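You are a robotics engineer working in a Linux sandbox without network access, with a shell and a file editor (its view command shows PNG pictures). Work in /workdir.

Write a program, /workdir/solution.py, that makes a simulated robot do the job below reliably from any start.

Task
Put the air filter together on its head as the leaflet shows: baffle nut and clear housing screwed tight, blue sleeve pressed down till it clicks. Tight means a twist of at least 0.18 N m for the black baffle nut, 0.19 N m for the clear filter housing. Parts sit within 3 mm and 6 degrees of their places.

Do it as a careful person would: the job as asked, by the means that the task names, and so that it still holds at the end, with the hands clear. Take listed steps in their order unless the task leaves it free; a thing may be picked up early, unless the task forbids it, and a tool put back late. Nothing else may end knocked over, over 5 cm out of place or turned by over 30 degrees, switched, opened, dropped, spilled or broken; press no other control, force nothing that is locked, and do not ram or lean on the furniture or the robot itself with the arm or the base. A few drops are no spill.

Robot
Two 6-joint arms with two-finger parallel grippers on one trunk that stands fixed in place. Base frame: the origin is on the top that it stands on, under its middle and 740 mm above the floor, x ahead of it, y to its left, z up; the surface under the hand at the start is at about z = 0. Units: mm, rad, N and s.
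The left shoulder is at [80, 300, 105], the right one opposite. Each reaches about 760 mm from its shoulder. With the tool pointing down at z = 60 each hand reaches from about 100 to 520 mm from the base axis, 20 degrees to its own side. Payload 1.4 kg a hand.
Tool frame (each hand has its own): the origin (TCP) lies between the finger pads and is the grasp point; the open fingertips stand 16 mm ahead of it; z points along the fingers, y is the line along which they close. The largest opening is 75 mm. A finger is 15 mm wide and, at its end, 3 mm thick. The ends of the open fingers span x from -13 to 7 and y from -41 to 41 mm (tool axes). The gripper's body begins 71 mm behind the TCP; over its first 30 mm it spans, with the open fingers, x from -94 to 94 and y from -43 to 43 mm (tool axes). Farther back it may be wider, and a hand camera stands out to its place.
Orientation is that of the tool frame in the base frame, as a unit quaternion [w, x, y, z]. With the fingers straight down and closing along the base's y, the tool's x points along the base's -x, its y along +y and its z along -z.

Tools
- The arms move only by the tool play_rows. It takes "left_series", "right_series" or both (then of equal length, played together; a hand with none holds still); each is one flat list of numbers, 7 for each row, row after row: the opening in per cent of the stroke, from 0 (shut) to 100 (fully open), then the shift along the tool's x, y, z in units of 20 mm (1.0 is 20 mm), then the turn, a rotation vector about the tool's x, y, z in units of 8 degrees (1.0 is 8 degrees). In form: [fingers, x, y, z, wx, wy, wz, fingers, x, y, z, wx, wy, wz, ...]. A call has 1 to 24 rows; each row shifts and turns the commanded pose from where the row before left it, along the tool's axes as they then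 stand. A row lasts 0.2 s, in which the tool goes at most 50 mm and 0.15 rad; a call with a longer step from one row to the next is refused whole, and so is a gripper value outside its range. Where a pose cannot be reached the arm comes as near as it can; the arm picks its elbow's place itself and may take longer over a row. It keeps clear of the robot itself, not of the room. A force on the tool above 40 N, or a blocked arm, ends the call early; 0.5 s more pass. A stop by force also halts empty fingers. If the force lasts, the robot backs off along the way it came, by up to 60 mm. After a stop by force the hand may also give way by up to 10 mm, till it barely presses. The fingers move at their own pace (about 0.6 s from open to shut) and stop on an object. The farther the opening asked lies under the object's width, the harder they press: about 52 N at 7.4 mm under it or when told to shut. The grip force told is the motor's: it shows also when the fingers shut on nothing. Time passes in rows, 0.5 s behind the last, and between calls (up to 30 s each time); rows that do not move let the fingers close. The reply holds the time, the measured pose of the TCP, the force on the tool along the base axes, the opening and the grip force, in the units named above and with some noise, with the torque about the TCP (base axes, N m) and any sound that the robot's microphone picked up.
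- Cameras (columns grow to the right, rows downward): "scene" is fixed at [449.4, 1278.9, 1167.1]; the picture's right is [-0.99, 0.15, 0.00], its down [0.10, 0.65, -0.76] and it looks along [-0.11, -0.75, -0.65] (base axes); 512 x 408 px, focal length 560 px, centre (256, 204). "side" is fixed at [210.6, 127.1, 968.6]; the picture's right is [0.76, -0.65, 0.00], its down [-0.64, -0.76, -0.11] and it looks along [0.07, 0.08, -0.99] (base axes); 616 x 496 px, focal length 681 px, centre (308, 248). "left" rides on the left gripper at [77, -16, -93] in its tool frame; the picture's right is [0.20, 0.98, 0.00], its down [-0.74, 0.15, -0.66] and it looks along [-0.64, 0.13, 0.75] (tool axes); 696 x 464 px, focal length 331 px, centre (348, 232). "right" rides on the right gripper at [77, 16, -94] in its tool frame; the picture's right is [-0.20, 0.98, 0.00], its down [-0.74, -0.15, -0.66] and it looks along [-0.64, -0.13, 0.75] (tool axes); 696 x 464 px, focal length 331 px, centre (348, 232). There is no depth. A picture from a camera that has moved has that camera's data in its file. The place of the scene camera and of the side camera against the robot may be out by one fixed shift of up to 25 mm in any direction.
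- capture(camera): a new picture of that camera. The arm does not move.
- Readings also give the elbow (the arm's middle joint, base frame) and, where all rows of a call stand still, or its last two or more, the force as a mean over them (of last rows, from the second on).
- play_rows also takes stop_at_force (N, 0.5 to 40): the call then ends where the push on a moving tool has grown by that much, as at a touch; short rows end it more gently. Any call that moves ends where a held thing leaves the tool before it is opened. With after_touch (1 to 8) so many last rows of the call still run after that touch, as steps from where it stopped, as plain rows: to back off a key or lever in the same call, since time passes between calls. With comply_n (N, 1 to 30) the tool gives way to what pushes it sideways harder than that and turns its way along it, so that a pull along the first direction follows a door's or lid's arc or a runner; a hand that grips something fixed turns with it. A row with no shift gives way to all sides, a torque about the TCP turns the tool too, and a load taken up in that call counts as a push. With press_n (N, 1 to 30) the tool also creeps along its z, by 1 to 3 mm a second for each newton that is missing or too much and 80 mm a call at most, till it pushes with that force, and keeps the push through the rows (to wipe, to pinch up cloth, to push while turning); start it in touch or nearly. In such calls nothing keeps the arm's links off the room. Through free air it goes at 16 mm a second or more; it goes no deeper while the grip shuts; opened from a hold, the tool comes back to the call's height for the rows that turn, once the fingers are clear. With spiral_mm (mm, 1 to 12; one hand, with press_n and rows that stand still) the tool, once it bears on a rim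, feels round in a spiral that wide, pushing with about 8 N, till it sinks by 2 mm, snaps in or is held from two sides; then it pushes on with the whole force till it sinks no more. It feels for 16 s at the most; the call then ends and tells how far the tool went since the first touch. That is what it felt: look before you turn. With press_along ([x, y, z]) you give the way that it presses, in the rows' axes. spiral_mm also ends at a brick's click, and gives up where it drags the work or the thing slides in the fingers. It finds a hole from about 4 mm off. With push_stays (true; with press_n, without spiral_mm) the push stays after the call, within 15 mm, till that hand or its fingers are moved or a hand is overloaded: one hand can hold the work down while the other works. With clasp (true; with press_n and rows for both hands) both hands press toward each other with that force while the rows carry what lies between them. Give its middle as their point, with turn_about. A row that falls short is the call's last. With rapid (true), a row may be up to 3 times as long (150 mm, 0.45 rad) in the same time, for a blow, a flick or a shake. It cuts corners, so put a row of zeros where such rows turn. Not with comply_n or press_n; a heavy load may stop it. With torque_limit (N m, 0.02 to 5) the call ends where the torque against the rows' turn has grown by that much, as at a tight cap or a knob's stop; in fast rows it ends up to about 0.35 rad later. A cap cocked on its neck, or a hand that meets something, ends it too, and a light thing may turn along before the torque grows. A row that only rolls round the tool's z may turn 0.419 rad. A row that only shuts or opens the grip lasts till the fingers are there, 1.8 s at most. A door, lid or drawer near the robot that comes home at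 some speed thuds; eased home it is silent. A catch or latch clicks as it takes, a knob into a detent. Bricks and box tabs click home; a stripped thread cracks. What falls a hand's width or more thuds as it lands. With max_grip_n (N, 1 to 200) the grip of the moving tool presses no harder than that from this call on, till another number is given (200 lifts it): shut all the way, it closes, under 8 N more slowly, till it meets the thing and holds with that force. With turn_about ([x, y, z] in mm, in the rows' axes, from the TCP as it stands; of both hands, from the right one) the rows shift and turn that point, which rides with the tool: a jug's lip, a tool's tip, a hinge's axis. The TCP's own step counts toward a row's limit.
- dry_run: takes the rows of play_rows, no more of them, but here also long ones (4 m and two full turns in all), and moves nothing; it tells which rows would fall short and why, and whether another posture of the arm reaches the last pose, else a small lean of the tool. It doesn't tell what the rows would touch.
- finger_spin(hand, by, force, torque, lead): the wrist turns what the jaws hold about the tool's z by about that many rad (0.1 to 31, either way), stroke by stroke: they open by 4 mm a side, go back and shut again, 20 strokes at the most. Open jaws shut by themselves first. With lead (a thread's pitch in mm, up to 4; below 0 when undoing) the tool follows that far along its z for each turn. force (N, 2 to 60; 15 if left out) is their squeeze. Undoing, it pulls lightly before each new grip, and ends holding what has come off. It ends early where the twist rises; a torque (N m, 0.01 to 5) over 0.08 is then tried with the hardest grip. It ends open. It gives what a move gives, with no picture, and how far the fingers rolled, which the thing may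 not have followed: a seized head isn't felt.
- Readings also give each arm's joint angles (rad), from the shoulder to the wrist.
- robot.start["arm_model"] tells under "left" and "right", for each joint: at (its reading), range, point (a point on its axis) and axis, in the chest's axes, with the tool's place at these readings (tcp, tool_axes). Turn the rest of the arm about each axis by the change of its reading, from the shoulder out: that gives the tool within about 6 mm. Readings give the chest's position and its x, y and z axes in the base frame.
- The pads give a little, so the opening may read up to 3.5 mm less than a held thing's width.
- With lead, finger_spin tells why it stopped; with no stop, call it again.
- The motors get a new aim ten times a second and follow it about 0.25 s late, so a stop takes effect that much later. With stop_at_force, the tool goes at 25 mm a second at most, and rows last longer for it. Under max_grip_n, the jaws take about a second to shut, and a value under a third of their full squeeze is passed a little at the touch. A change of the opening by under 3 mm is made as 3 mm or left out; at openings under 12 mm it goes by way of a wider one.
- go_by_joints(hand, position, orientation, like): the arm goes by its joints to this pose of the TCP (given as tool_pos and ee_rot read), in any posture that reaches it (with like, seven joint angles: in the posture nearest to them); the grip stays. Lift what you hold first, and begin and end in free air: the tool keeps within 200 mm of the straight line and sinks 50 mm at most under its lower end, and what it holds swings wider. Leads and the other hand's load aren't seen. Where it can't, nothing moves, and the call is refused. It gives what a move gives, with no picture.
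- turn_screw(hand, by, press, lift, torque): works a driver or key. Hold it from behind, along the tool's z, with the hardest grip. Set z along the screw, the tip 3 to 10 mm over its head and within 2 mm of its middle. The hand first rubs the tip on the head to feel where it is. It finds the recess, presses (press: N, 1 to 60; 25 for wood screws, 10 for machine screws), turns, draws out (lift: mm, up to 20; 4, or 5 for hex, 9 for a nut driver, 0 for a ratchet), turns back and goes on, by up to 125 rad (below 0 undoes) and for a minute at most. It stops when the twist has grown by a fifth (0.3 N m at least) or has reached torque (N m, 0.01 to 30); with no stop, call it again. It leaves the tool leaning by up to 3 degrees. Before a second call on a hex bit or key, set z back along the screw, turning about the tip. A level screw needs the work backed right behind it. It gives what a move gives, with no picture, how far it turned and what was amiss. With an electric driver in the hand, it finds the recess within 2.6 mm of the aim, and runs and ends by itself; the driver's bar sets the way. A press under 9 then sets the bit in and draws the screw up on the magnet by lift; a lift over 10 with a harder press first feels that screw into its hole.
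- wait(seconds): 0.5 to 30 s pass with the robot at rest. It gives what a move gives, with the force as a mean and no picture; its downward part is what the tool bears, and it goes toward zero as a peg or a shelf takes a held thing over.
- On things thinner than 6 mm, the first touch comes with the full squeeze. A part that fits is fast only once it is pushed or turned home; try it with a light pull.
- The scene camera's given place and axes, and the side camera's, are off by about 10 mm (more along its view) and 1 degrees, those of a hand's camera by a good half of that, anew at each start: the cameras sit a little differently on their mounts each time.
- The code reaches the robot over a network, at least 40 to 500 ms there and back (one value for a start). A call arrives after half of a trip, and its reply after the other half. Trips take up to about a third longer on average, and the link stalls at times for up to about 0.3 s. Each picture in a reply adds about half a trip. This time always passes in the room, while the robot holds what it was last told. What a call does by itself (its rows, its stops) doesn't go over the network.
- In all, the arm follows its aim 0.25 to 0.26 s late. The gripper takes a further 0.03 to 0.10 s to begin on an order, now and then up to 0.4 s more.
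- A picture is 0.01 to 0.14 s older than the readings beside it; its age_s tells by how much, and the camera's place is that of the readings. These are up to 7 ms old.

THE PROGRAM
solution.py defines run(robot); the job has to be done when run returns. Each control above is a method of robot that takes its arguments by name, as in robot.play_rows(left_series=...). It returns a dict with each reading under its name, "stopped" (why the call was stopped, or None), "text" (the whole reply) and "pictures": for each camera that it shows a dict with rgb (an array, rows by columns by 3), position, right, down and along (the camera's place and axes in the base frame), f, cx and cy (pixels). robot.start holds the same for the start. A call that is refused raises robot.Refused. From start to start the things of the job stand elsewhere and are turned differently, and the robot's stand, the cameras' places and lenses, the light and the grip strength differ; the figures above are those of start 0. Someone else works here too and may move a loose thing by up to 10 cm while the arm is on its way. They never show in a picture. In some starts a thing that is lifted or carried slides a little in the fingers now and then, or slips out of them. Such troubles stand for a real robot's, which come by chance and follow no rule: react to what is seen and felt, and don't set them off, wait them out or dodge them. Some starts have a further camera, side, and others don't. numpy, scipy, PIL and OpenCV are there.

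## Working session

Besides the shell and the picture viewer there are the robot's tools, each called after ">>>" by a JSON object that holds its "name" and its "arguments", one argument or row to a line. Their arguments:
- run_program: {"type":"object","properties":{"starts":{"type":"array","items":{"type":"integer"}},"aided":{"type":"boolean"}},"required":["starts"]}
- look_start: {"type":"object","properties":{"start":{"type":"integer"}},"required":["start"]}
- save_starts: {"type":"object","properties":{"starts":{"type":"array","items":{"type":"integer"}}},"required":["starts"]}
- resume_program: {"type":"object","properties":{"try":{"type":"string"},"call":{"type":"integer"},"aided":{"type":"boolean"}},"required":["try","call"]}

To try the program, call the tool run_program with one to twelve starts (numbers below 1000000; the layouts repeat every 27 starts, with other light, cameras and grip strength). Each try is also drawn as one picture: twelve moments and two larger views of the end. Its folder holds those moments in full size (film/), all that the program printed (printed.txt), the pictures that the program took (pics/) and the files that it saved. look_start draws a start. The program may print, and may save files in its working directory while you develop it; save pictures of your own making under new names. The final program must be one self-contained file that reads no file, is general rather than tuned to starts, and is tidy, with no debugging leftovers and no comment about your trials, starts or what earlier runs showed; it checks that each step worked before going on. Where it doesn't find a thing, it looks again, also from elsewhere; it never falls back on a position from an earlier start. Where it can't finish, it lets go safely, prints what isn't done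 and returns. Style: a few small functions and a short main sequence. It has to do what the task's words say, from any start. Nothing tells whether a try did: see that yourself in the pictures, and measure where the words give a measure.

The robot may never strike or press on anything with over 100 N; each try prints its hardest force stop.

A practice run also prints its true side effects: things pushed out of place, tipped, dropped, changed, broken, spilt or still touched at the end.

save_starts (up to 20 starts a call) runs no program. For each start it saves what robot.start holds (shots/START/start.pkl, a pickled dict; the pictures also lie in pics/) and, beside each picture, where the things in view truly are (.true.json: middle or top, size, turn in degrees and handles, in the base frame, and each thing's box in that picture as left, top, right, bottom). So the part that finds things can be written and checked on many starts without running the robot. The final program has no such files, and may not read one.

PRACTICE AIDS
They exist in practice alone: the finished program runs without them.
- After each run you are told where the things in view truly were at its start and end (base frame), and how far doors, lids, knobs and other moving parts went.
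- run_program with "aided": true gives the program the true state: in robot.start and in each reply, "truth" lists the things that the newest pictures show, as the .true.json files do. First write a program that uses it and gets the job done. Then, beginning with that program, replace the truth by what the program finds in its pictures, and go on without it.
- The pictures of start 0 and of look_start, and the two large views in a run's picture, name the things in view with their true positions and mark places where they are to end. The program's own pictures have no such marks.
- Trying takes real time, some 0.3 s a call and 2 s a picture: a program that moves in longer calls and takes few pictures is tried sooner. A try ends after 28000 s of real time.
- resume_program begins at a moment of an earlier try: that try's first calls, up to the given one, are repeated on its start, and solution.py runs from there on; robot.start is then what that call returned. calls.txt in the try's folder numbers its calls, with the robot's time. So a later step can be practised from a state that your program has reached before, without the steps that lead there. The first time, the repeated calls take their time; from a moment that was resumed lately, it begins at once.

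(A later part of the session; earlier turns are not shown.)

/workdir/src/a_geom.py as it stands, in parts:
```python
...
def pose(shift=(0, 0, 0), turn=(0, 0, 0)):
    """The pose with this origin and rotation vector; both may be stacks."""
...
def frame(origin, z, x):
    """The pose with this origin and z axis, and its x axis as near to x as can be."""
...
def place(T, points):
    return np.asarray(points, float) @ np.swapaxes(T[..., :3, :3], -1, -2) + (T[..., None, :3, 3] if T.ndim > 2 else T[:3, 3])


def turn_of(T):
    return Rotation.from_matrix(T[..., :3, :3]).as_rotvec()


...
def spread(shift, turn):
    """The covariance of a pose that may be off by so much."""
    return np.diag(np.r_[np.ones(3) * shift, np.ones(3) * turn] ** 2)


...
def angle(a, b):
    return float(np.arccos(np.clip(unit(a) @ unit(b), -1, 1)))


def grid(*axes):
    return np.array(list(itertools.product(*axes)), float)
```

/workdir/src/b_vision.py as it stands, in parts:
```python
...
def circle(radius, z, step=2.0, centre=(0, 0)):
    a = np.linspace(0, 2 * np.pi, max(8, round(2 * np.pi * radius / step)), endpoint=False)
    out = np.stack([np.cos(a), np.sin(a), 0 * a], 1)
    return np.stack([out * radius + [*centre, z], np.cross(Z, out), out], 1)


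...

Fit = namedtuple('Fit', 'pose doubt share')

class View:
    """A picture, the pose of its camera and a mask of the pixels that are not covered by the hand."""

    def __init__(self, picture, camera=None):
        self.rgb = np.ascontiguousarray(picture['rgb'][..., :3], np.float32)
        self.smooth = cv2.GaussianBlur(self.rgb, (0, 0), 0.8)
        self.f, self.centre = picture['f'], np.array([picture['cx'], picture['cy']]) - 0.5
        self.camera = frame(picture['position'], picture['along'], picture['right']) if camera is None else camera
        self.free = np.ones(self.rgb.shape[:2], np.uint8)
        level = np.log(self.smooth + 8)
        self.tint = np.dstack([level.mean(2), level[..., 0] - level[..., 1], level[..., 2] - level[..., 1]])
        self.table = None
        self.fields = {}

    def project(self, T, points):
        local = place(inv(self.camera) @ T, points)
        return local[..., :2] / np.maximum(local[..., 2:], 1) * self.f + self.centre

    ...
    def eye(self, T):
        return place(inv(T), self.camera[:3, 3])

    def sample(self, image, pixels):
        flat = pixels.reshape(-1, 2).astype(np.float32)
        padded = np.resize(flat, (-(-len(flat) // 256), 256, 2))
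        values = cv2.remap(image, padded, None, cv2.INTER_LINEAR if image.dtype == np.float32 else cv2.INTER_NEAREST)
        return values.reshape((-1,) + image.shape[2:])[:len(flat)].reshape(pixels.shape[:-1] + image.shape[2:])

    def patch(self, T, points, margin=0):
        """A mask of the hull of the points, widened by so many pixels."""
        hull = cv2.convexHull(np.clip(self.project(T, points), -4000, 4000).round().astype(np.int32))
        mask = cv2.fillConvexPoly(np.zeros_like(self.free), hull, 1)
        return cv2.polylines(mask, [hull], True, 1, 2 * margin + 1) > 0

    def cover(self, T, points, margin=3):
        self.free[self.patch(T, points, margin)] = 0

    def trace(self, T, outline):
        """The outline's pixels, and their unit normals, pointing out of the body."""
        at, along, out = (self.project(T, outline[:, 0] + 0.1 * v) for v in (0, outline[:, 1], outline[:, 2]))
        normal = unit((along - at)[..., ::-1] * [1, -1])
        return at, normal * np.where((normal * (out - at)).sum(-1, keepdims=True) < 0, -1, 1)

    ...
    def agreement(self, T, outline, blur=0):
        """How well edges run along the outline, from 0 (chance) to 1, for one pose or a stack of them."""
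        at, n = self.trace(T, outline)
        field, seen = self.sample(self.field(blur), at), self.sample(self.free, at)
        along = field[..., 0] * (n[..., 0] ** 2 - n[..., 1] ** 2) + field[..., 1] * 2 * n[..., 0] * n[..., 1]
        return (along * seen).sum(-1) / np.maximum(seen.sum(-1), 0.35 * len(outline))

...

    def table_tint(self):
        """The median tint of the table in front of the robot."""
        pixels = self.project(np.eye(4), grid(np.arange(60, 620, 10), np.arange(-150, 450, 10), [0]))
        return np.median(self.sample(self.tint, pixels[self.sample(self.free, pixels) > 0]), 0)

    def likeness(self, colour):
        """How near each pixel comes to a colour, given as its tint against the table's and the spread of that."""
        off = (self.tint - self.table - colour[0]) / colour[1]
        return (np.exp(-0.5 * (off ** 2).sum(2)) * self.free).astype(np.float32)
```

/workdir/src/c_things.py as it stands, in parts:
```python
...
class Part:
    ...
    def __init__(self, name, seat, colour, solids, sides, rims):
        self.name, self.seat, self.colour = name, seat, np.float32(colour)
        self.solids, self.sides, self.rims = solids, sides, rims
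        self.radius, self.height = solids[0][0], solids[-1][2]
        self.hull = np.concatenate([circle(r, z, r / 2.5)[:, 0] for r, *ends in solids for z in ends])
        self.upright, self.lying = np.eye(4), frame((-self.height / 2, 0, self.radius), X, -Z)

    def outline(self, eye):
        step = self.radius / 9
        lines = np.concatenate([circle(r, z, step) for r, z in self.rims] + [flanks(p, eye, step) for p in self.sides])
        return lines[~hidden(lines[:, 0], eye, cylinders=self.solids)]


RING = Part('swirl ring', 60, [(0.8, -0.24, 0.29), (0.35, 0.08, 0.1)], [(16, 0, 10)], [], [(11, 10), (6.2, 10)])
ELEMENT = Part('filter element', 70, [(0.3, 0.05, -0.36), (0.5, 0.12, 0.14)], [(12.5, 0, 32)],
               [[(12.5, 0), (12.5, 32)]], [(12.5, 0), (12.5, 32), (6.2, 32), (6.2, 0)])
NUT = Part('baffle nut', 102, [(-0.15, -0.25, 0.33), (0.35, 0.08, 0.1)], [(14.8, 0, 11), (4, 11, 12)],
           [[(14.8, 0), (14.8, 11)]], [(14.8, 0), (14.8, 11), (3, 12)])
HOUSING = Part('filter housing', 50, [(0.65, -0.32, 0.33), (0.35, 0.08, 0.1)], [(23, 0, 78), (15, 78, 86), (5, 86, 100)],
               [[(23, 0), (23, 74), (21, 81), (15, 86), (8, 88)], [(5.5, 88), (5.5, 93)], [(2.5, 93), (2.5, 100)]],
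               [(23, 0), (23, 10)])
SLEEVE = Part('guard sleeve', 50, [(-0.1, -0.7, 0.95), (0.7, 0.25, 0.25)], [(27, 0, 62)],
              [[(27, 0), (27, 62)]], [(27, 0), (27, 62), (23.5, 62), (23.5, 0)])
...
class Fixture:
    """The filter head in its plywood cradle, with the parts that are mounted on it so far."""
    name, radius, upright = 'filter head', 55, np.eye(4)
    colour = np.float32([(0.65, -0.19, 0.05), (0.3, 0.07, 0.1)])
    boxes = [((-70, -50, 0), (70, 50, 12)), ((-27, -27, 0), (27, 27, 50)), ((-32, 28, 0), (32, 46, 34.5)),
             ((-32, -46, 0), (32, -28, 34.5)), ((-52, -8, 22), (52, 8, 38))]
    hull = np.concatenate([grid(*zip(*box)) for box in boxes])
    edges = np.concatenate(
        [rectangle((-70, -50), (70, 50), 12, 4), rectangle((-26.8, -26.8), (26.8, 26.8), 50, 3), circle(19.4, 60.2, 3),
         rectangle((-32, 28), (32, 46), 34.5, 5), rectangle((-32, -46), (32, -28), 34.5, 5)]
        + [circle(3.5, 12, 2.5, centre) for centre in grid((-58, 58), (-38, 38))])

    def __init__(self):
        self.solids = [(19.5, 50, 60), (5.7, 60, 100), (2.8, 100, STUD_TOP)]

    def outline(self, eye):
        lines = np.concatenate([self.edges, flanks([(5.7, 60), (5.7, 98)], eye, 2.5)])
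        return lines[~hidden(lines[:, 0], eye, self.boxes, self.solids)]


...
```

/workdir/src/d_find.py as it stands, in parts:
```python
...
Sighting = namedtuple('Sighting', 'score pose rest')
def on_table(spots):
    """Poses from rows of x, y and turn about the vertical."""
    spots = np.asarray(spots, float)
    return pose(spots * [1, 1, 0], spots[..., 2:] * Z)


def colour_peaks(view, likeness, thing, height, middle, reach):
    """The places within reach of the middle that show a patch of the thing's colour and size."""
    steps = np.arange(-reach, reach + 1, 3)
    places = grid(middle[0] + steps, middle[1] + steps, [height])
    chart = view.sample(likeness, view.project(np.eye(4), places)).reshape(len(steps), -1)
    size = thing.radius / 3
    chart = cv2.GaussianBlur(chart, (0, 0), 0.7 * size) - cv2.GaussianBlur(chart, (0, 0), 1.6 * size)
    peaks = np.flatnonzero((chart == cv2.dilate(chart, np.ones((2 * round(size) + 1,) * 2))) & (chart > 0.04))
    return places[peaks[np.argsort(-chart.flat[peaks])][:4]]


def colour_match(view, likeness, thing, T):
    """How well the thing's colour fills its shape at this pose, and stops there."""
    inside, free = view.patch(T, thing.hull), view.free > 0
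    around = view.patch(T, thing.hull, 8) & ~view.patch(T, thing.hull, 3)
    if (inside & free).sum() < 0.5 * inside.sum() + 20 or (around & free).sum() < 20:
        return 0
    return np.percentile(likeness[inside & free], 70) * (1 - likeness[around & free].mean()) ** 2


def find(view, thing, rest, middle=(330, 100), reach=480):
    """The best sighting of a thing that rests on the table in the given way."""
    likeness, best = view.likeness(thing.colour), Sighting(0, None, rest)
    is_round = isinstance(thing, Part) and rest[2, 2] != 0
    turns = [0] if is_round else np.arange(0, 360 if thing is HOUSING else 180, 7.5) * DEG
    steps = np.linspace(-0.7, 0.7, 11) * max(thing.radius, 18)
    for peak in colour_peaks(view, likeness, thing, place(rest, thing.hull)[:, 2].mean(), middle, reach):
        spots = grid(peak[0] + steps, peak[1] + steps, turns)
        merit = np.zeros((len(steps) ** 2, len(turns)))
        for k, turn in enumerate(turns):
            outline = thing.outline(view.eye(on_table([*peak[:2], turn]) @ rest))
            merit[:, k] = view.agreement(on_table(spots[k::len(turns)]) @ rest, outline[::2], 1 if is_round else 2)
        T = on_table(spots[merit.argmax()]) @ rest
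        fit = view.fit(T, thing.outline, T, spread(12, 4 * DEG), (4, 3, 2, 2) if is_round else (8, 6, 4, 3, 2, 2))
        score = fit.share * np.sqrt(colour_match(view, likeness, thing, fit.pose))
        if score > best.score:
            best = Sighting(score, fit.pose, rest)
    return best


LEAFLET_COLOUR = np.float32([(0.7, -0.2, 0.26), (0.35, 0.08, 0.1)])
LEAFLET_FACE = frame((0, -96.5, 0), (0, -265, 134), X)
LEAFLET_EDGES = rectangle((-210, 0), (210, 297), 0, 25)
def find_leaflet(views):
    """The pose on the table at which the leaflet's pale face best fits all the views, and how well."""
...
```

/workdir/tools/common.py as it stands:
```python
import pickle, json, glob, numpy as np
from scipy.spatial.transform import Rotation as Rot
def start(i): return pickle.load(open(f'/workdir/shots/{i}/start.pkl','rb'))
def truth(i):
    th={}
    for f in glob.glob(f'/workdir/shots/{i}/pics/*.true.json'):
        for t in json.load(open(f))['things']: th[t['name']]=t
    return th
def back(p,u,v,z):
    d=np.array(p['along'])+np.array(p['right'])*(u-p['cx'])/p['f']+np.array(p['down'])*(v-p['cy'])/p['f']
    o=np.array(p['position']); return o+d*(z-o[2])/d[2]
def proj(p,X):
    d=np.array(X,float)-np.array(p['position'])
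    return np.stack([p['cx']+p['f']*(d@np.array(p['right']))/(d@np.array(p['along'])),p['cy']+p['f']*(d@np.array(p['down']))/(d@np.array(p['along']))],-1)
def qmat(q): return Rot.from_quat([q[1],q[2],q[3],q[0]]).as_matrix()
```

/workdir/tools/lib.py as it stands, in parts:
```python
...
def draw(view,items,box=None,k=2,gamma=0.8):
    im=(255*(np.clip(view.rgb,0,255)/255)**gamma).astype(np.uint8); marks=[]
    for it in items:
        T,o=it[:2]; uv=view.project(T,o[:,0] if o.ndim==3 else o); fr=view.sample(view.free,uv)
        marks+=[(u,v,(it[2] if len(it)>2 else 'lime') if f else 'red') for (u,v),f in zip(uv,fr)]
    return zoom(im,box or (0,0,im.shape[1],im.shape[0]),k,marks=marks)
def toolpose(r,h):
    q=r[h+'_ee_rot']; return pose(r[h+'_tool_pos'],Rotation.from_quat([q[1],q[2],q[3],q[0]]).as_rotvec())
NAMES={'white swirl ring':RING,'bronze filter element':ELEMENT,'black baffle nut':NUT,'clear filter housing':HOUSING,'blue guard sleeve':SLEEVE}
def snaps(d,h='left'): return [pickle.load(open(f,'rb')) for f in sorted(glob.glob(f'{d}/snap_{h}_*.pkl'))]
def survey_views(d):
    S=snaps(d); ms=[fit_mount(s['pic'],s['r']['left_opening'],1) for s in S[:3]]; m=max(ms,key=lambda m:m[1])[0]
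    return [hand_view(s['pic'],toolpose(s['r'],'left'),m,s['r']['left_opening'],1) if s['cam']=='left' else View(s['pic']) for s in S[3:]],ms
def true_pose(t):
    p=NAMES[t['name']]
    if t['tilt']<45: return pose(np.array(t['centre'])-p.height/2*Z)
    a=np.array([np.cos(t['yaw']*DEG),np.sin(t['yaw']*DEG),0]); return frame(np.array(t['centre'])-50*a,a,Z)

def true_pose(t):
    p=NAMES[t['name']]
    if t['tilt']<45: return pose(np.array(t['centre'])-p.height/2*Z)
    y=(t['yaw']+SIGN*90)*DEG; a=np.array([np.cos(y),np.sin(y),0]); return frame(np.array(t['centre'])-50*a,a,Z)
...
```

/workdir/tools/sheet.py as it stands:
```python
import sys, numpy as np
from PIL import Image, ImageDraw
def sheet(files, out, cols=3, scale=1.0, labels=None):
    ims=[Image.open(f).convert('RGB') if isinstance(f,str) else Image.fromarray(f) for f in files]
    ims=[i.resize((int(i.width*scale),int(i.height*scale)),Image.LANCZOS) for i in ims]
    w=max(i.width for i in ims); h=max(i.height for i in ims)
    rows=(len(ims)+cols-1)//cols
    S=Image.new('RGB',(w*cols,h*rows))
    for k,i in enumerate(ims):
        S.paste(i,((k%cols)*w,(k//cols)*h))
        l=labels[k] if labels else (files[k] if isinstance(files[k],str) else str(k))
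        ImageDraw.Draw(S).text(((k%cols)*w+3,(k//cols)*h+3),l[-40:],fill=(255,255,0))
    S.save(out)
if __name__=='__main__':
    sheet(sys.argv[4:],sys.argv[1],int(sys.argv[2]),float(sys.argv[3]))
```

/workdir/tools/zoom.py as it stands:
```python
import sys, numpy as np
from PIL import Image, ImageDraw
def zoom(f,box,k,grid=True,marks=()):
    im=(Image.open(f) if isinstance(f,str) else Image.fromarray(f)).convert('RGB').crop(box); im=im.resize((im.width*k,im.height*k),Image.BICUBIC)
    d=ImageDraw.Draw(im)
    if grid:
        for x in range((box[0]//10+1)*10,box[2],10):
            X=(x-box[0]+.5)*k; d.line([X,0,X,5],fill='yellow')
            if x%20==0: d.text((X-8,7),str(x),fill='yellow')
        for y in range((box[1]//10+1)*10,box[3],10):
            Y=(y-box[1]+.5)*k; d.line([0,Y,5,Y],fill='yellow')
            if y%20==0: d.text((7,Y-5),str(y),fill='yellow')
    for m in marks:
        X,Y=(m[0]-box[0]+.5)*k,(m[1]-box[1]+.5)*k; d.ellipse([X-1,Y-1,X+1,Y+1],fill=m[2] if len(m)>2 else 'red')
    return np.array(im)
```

View /workdir/view/a.png

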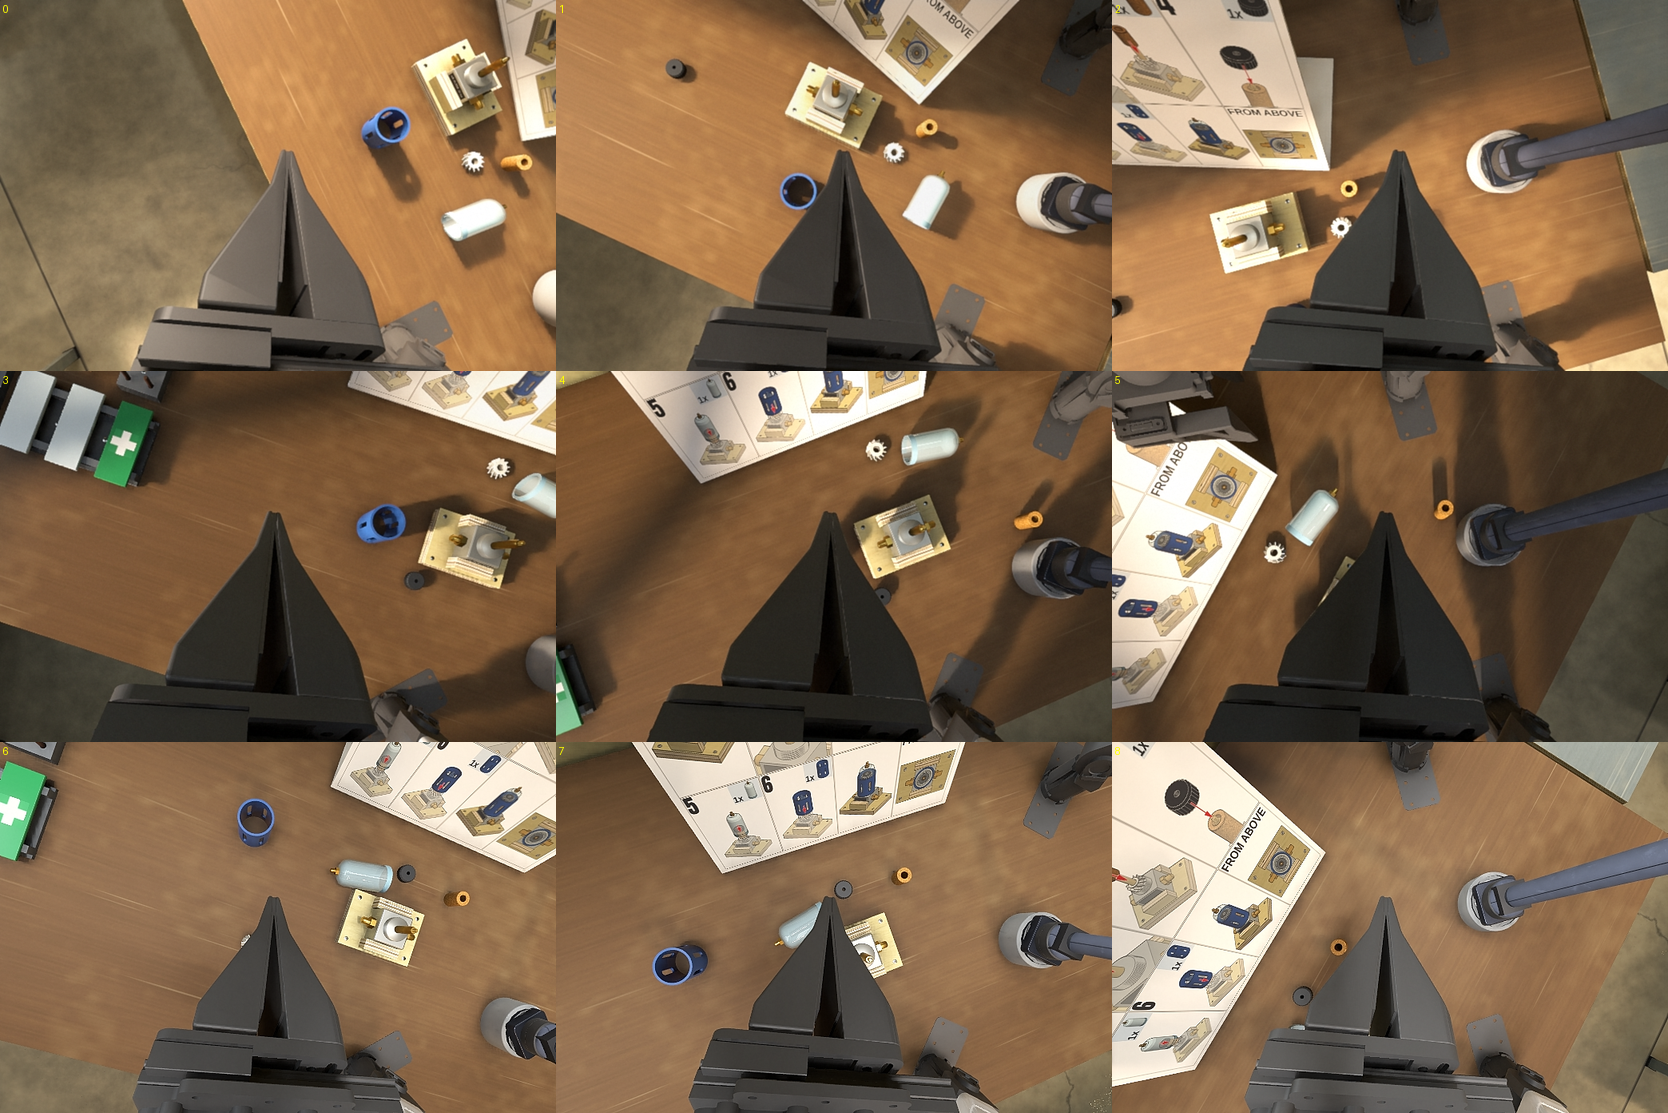

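```bash
cd /workdir; python3 - <<'E'
import re
s=open('src/b_vision.py').read()
i=s.index("    def table_tint")
s=s[:i]+'''    def likeness(self, colour):
        """How near each pixel comes to a colour (a tint and its spread) while it is unlike the table's wood."""
        if self.not_wood is None:
            chroma = self.tint[..., 1:]
            brown = (np.abs(chroma - WOOD) < (0.14, 0.18)).all(2)
            wood = np.median(chroma[brown], 0) if brown.any() else WOOD
            self.not_wood = 1 - np.exp(-0.5 * (((chroma - wood) / (0.06, 0.09)) ** 2).sum(2))
        near = np.exp(-0.5 * (((self.tint - colour[0]) / colour[1]) ** 2).sum(2))
        return (near * self.not_wood * self.free).astype(np.float32)
'''
s=s.replace("        self.table = None\n        self.fields = {}","        self.not_wood, self.fields = None, {}")
s=s.replace("Fit = namedtuple","WOOD = np.float32([0.26, -0.36])\nFit = namedtuple")
s=s.replace('''    """A picture, the pose of its camera and a mask of the pixels that are not covered by the hand."""''','''    """A picture, the pose of its camera and a mask of the pixels that are not covered by the hand.

    A pixel's tint is its log brightness, its log of red over green and its log of blue over green.
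    """''')
open('src/b_vision.py','w').write(s)
s=open('src/c_things.py').read()
s=s.replace("[(0.8, -0.24, 0.29), (0.35, 0.08, 0.1)]","[(5.45, 0.02, -0.05), (0.35, 0.08, 0.1)]")
s=s.replace("[(0.3, 0.05, -0.36), (0.5, 0.12, 0.14)]","[(4.9, 0.27, -0.7), (0.6, 0.14, 0.2)]")
s=s.replace("[(-0.15, -0.25, 0.33), (0.35, 0.08, 0.1)]","[(4.3, 0.01, -0.03), (0.45, 0.08, 0.1)]")
s=s.replace("[(0.65, -0.32, 0.33), (0.35, 0.08, 0.1)]","[(5.3, -0.06, -0.01), (0.4, 0.08, 0.09)]")
s=s.replace("[(-0.1, -0.7, 0.95), (0.7, 0.25, 0.25)]","[(4.4, -0.45, 0.6), (0.9, 0.25, 0.25)]")
s=s.replace("[(0.65, -0.19, 0.05), (0.3, 0.07, 0.1)]","[(5.3, 0.05, -0.26), (0.35, 0.07, 0.13)]")
open('src/c_things.py','w').write(s)
s=open('src/d_find.py').read()
s=s.replace("[(0.7, -0.2, 0.26), (0.35, 0.08, 0.1)]","[(5.35, 0.04, -0.08), (0.35, 0.08, 0.09)]")
i=s.index("def colour_match"); j=s.index("LEAFLET_COLOUR")
s=s[:i]+'''def colour_match(view, likeness, thing, T):
    """How well the thing's colour fills its outline at this pose, and stops there."""
    at, normal = view.trace(T, thing.outline(view.eye(T)))
    inner = (at - 1.5 * normal)[view.sample(view.free, at) > 0]
    around = view.patch(T, thing.hull, 8) & ~view.patch(T, thing.hull, 3) & (view.free > 0)
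    if len(inner) < 0.5 * len(at) or not around.any():
        return 0
    return np.percentile(view.sample(likeness, inner), 70) * (1 - likeness[around].mean()) ** 2


def find(view, thing, rest, middle=(330, 100), reach=480):
    """The best sighting of a thing that rests on the table in the given way."""
    likeness, best = view.likeness(thing.colour), Sighting(0, None, rest)
    is_round = isinstance(thing, Part) and rest[2, 2] != 0
    turns = np.arange(0, 1 if is_round else 180, 7.5) * DEG
    steps = np.linspace(-0.7, 0.7, 11) * max(thing.radius, 18)
    ways = (0, np.pi) if thing is HOUSING and not is_round else (0,)
    for peak, way in itertools.product(colour_peaks(view, likeness, thing, place(rest, thing.hull)[:, 2].mean(), middle, reach), ways):
        poses = np.array([on_table(grid(peak[0] + steps, peak[1] + steps, [turn + way])) @ rest for turn in turns])
        merit = [view.agreement(P, thing.outline(view.eye(P[len(P) // 2]))[::2], 1 if is_round else 2) for P in poses]
        T = poses.reshape(-1, 4, 4)[np.argmax(merit)]
        fit = view.fit(T, thing.outline, T, spread(12, 4 * DEG), (4, 3, 2, 2) if is_round else (8, 6, 4, 3, 2, 2))
        score = fit.share * np.sqrt(colour_match(view, likeness, thing, fit.pose))
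        if score > best.score:
            best = Sighting(score, fit.pose, rest)
    return best


'''+s[j:]
s=s.replace("(chart > 0.04)","(chart > 0.015)")
open('src/d_find.py','w').write(s)
E
cat > /tmp/t.py <<'E'
exec(open('/workdir/tools/lib.py').read())
import time,os
res={};bad=[]
for d in sorted(glob.glob('runs/00[78]_start*')):
    n=int(d.split('start')[1]); views,ms=survey_views(d); S=snaps(d)[3:]; tr=truth(n%27)
    t0=time.time(); TL,m=find_leaflet(views); L=tr['filter leaflet']
    print(n,'leaf',(TL[:2,3]-L['centre'][:2]).round(),round((turn_of(TL)[2]/DEG-L['yaw']+180)%360-180),'m%.2f'%m,end=' ')
    views=[v for v,s in zip(views,S) if s['cam']=='left']
    for v in views: v.cover(TL@LEAFLET_FACE,LEAFLET_EDGES[:,0],0)
    F=Fixture(); t0=time.time(); ss=[find(v,F,F.upright) for v in views]; print('fix',*['%.0f'%(100*s.score) for s in ss],end=' ')
    TF=max(ss,key=lambda s:s.score).pose
    for name,p in NAMES.items():
        ss=[find(v,p,p.lying if p is HOUSING else p.upright) for v in views]; T=true_pose(tr[name])
        ok=[s.pose is None or (np.linalg.norm((s.pose-T)[:2,3])<50 and angle(s.pose[:3,2],T[:3,2])<.5) for s in ss]
        print('|',name.split()[-1][:3],*['%.0f%s'%(100*s.score,'' if o else '!') for s,o in zip(ss,ok)],end=' ')
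        for v,s,o in zip(views,ss,ok):
            if not o and s.score>0.33:
                u=v.project(s.pose,p.hull).mean(0).astype(int); bad.append((f'{n} {p.name[-6:]} {s.score:.2f}',draw(v,[(s.pose,p.outline(v.eye(s.pose))[::2])],(u[0]-55,u[1]-55,u[0]+55,u[1]+55),2)))
    print('%.1fs'%(time.time()-t0))
sheet([b[1] for b in bad[:40]],'view/a.png',8,1,[b[0] for b in bad])
E
export OMP_NUM_THREADS=1; time python3 /tmp/t.py
```

```text
100 leaf [-3. -6.] -1 m0.40 fix 59 5 6 | rin 52 42 23! | ele 81 61 11! | nut 71 72 18! | hou 10! 48 46 | sle 64 54 0 3.9s
101 leaf [18. 18.] 0 m0.54 fix 82 5 6 | rin 74 11! 26! | ele 73 4! 23! | nut 68 16! 24! | hou 19! 68 65 | sle 0 61 0 3.8s
102 leaf [-10.  21.] -1 m0.38 fix 65 67 13 | rin 95 96 27! | ele 77 78 72 | nut 72 23! 20! | hou 14! 74 71 | sle 59 0 0 4.1s
103 leaf [10.  6.] 2 m0.39 fix 84 64 0 | rin 92 69 29! | ele 81 76 69 | nut 79 66 22! | hou 37! 64 56 | sle 24 25 0 3.5s
104 leaf [-10. -26.] 1 m0.66 fix 79 1 11 | rin 13! 29! 15! | ele 71 73 3! | nut 48 16! 16! | hou 63 53 22! | sle 67 0 8! 3.6s
105 leaf [-24.  12.] -4 m0.59 fix 69 0 7 | rin 81 73 21! | ele 75 90 83 | nut 80 68 16! | hou 68 63 19! | sle 61 37 9! 3.8s
106 leaf [1. 6.] 0 m0.56 fix 86 2 7 | rin 85 89 12! | ele 35! 74 85 | nut 75 74 23! | hou 58 61 55 | sle 0 0 8! 4.2s
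107 leaf [1. 2.] 4 m0.28 fix 59 61 56 | rin 16! 42 35 | ele 53 54 51 | nut 17! 42 21! | hou 51 53 26! | sle 44 25 0 4.1s
108 leaf [  7. -13.] 1 m0.47 fix 71 70 0 | rin 59 26! 17! | ele 77 82 11! | nut 76 23! 16! | hou 74 75 16! | sle 65 61 9! 3.7s
109 leaf [-28.  16.] 1 m0.57 fix 78 77 3 | rin 37 86 34! | ele 69 19! 3! | nut 66 76 16! | hou 32! 48 50 | sle 43 39 19 3.7s
110 leaf [ 5. -5.] 0 m0.82 fix 76 68 10 | rin 75 22! 21! | ele 77 83 0 | nut 67 15! 14! | hou 32! 63! 56 | sle 65 58 7! 3.9s
111 leaf [5. 0.] 0 m0.78 fix 81 0 4 | rin 82 8! 15! | ele 26! 73 74 | nut 63 30! 25! | hou 31! 40 30! | sle 77 51 58 3.6s
112 leaf [ -3. -15.] 0 m0.82 fix 88 5 6 | rin 79 68 34! | ele 78 70 7! | nut 70 23! 23! | hou 23! 67 26! | sle 49 0 8! 3.8s
113 leaf [-22.   8.] -2 m0.45 fix 37 50 0 | rin 46 51 49 | ele 17! 67 72 | nut 68 26! 26! | hou 53 65 75 | sle 60 0 0 4.2s
114 leaf [ -2. -15.] -3 m0.33 fix 68 3 5 | rin 88 16! 19! | ele 75 14! 2! | nut 69 68 20! | hou 8! 52 60 | sle 0 0 0 3.6s
115 leaf [28. -2.] 0 m0.25 fix 48 1 25 | rin 84 91 24! | ele 64 71 75 | nut 65 65 23! | hou 56 11! 13! | sle 62 56 32 4.1s
116 leaf [22. 12.] 0 m0.85 fix 73 66 0 | rin 50 47 17! | ele 72 76 6! | nut 71 18! 17! | hou 19! 58 57 | sle 56 41 5! 4.0s
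117 leaf [12. -6.] -1 m0.68 fix 80 0 7 | rin 50 24! 10! | ele 75 72 3! | nut 73 75 72 | hou 59 64 39! | sle 33 11! 11! 3.8s
118 leaf [-36.  11.] -1 m0.43 fix 78 0 6 | rin 22! 22! 28! | ele 74! 68 62 | nut 83! 63 19! | hou 59 41! 28! | sle 25 26! 6! 4.4s
119 leaf [-12.   6.] 0 m0.35 fix 61 1 10 | rin 54 55 21! | ele 70 4! 16! | nut 71 23! 16! | hou 42 57 59 | sle 70 57 9! 5.3s
120 leaf [-1. -2.] 0 m0.78 fix 79 2 8 | rin 83 85 51 | ele 33! 82 2! | nut 71 19! 12! | hou 65 69 18! | sle 0 0 0 3.8s
121 leaf [  3. -11.] 2 m0.60 fix 76 59 0 | rin 76 18! 25! | ele 78 73 66 | nut 72 28! 23! | hou 38! 63 69 | sle 63 41 0 4.0s
122 leaf [-10.   7.] 3 m0.41 fix 53 61 5 | rin 52 62 36! | ele 61 66 71 | nut 56 71 24! | hou 31! 66 54 | sle 45 41 7! 4.0s
123 leaf [-8. -8.] 0 m0.68 fix 67 0 6 | rin 19! 19! 15! | ele 76 2! 8! | nut 65 57 13! | hou 53 68 26! | sle 43 8! 8! 5.0s
real	1m57.825s
user	1m57.420s
sys	0m2.043s
```

View /workdir/view/a.png

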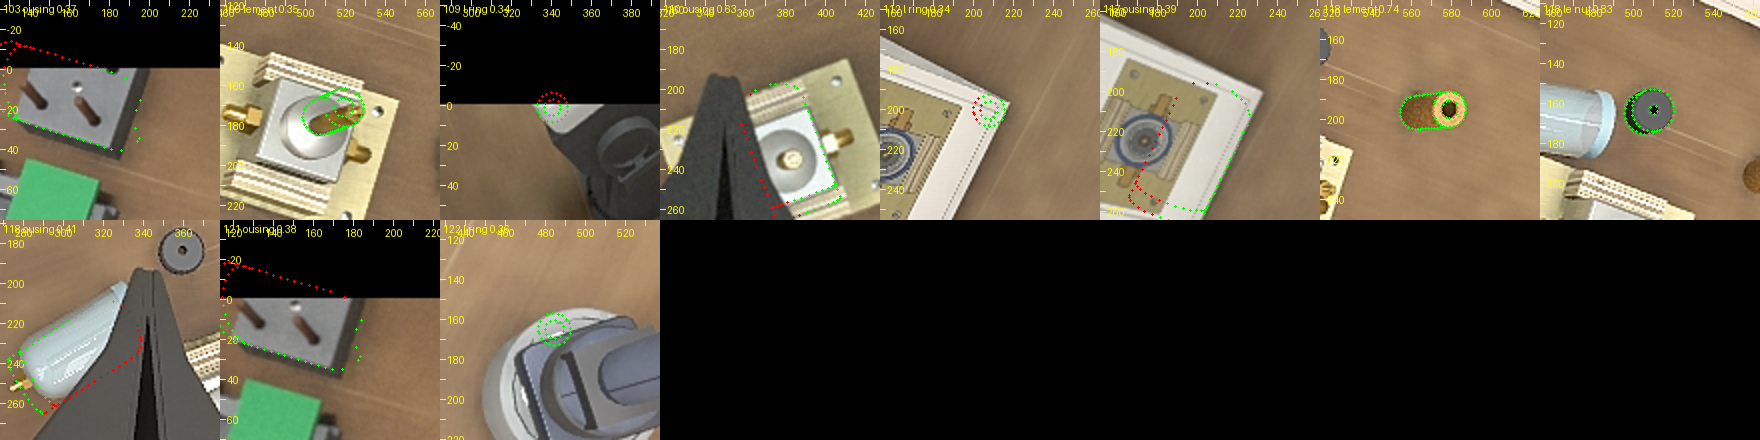

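```bash
cd /workdir; cat > src/e_kin.py <<'E'


# ---------------------------------------------------------------- kinematics and collision model
# A posture is the six joint angles of either arm; all functions take stacks of them.

BASES = {'left': np.array([60., 300, 105]), 'right': np.array([60., -300, 105])}
LIMITS = np.array([(-2.58, -1.535, 0.035, -1.535, 0.035, -2.059), (2.58, 2.059, 3.054, 1.535, 3.106, 2.059)])
SHOULDER, UPPER_ARM, FOREARM, WRIST, KINK, TOOL = 20, 264, 252.3, 74, 0.2402, np.array([44, 0, 166.2])
DOWN = np.diag([-1., 1, -1, 1])


def hinge(shift, axis, turn):
    """Poses shifted so far and turned about the coordinate axis 0, 1 or 2."""
    T = np.tile(pose(shift), np.shape(turn) + (1, 1))
    i, j = (axis + 1) % 3, (axis + 2) % 3
    T[..., i, i] = T[..., j, j] = np.cos(turn)
    T[..., j, i], T[..., i, j] = np.sin(turn), -np.sin(turn)
    return T


def links(hand, q):
    """The poses of the upper arm, the forearm, the wrist, the hand before its roll and the tool."""
    q = np.moveaxis(q, -1, 0)
    upper = hinge(BASES[hand], 2, -q[0]) @ hinge(SHOULDER * X, 1, q[1])
    fore = upper @ hinge(UPPER_ARM * Z, 1, q[2] - KINK)
    wrist = fore @ hinge(FOREARM * Z, 1, q[3] + KINK)
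    neck = wrist @ hinge(WRIST * Z, 0, np.pi / 2 - q[4])
    return upper, fore, wrist, neck, neck @ hinge(0 * Z, 2, -q[5]) @ pose(TOOL)


def tool_at(hand, q):
    return links(hand, q)[-1]


def posture_for(hand, T):
    """The posture for a tool pose; out of reach, the elbow is stretched beyond its limit."""
    w = T[..., :3, 3] - T[..., :3, :3] @ TOOL - BASES[hand]
    swing = -np.arctan2(w[..., 1], w[..., 0])
    M = hinge(0 * Z, 2, swing) @ T
    pitch = np.arctan2(M[..., 0, 2], M[..., 2, 2]) % (2 * np.pi)
    out, up = np.hypot(w[..., 0], w[..., 1]) - SHOULDER - WRIST * np.sin(pitch), w[..., 2] - WRIST * np.cos(pitch)
    far = np.hypot(out, up)
    lift = np.arctan2(out, up) - np.arccos(np.clip((UPPER_ARM ** 2 + far ** 2 - FOREARM ** 2) / (2 * UPPER_ARM * far), -1, 1))
    bend = np.arccos(np.clip((far ** 2 - UPPER_ARM ** 2 - FOREARM ** 2) / (2 * UPPER_ARM * FOREARM), -1, 1)) + KINK
    return np.stack([swing, lift, bend, pitch - lift - bend, np.arccos(np.clip(-M[..., 1, 2], -1, 1)),
                     -np.arctan2(M[..., 1, 0], M[..., 1, 1])], -1)


def slack(q):
    """How far the posture is from a joint's limit or a stretched elbow."""
    return np.minimum(np.minimum(q - LIMITS[0], LIMITS[1] - q).min(-1), (q[..., 2] - KINK - 0.15) / 3)


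def balls(points, radius):
    return np.column_stack([points, np.full(len(points), radius)])


FINGER_BALLS = np.array([(-3, 1.5, 14, 2), (5, 1.5, 14, 2), (-14, 2, 2, 2), (4, 3, 0, 3), (-8, 4, -12, 4), (-26, 4, -12, 3),
                         (2, 7, -22, 5), (-38, 6, -26, 4), (-18, 8, -30, 7), (-1, 11, -38, 8), (-50, 9, -42, 7),
                         (-25, 13, -50, 11), (-4, 14, -55, 11), (-50, 14, -58, 11), (-74, 12, -60, 10)])
HAND_BALLS = np.vstack([balls(grid((-79, -55, -31, -7), (-29, 0, 29), [-86]), 17), balls(grid([-44], [0], (-120, -155)), 34),
                        [(10, -8, -125, 14), (35, -12, -120, 12), (60, -15, -114, 12), (88, -18, -106, 22)]])
LINK_BALLS = [balls(grid([0], [0], np.linspace(90, UPPER_ARM, 5)), 40), balls(grid([0], [0], np.linspace(0, FOREARM, 7)), 36),
              balls(grid([0], [0], [0, WRIST / 2]), 40), balls([(0, 0, 0), (-48, 0, 0)], 38)]


def tool_balls(hand, opening):
    fingers = FINGER_BALLS + [0, opening / 2, 0, 0]
    return np.vstack([fingers, fingers * [1, -1, 1, 1], HAND_BALLS * [1, np.sign(BASES[hand][1]), 1, 1]])


def gap(points, body):
    """The signed distance of points from a body's boxes and its cylinders round z."""
    radial, gaps = np.hypot(points[..., 0], points[..., 1]), []
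    sides = [[np.abs(points[..., k] - (low[k] + high[k]) / 2) - (high[k] - low[k]) / 2 for k in range(3)] for low, high in body.boxes]
    sides += [[radial - r, np.abs(points[..., 2] - (low + high) / 2) - (high - low) / 2] for r, low, high in body.solids]
    for side in sides:
        gaps.append(np.sqrt(sum(np.maximum(s, 0) ** 2 for s in side)) + np.minimum(np.maximum.reduce(side), 0))
    return np.minimum.reduce(gaps)


Body = namedtuple('Body', 'boxes solids')
LEAFLET = Body([((-216, -6, -12), (216, 303, 6))], [])
STANDS = [(Body([], [(52, 0, 50), (42, 50, 105)]), np.eye(4)), (Body([], [(25, 0, 800)]), frame(90 * Z, (-1, 0, 3), X))]
STANDS += [(Body([], [(52, -105, 45)]), pose(base)) for base in BASES.values()]


def clearance(hand, q, carried, bodies):
    """The least room between the arm, with these balls on its tool, and the bodies or its own upper arm."""
    frames, sets = links(hand, q), LINK_BALLS + [carried]
    points = np.concatenate([place(T, s[:, :3]) for T, s in zip(frames, sets)], -2)
    radii = np.concatenate(sets)[:, 3]
    own = gap(place(inv(frames[0]) @ frames[-1], carried[:, :3]), Body([], [(36, 0, UPPER_ARM)])) - carried[:, 3]
    return np.minimum.reduce([(gap(place(inv(T), points), body) - radii).min(-1) for body, T in bodies] + [own.min(-1)])
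E
python3 - <<'E'
s=open('/workdir/src/c_things.py').read()
s=s.replace("        self.solids, self.sides, self.rims = solids, sides, rims\n","        self.boxes, self.solids, self.sides, self.rims = [], solids, sides, rims\n")
open('/workdir/src/c_things.py','w').write(s)
E
cat > /tmp/t.py <<'E'
exec(open('/workdir/tools/lib.py').read())
for n in (0,3,7):
  s=start(n)
  for h in ('left','right'):
    T=toolpose(s,h); q=posture_for(h,T); print(q,s[h+'_joint angles'],np.abs(tool_at(h,q)-T).max(),slack(q))
ims=[]
for d in ['runs/007_start100','runs/007_start107','runs/008_start113','runs/008_start116']:
  for s in snaps(d):
    if s['cam'] in('scene','side'):
        v=View(s['pic']); im=v.rgb.astype(np.uint8).copy()
        for h in ('left','right'):
            q=posture_for(h,toolpose(s['r'],h))
            for T,B in zip(links(h,q),LINK_BALLS+[tool_balls(h,s['r'][h+'_opening'])]):
                for b in B:
                    p=place(inv(v.camera)@T,b[:3]); u=v.project(T,b[:3]); cv2.circle(im,tuple(u.round().astype(int).tolist()),int(b[3]*v.f/p[2]),(0,255,0),1)
        ims.append(im)
sheet(ims,'view/a.png',3,1)
E
python3 /tmp/t.py
```

```text
[0.   0.43 1.31 1.4  1.57 0.01] [0.003, 0.429, 0.0, 1.307, 1.398, 1.567, 0.009] 5.684341886080802e-14 0.1382474324535421
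[-0.21  0.43  1.28  1.44  1.57 -0.21] [0.211, 0.431, 0.0, 1.274, 1.44, 1.574, 0.208] 1.1368683772161603e-13 0.09448236007652056
[0.01 0.43 1.26 1.45 1.57 0.01] [0.005, 0.435, 0.0, 1.258, 1.447, 1.567, 0.009] 5.684341886080802e-14 0.08959610527404105
[-0.    0.07  1.73  1.34  1.58 -0.01] [0.005, 0.072, 0.0, 1.73, 1.342, 1.566, 0.012] 5.684341886080802e-14 0.19221170258045972
[0.   0.43 1.33 1.38 1.57 0.01] [0.003, 0.429, 0.0, 1.323, 1.382, 1.567, 0.01] 5.684341886080802e-14 0.15503727233181275
[-0.    0.07  1.73  1.34  1.58 -0.01] [0.005, 0.072, 0.0, 1.73, 1.344, 1.566, 0.009] 5.684341886080802e-14 0.19265323680412094
```

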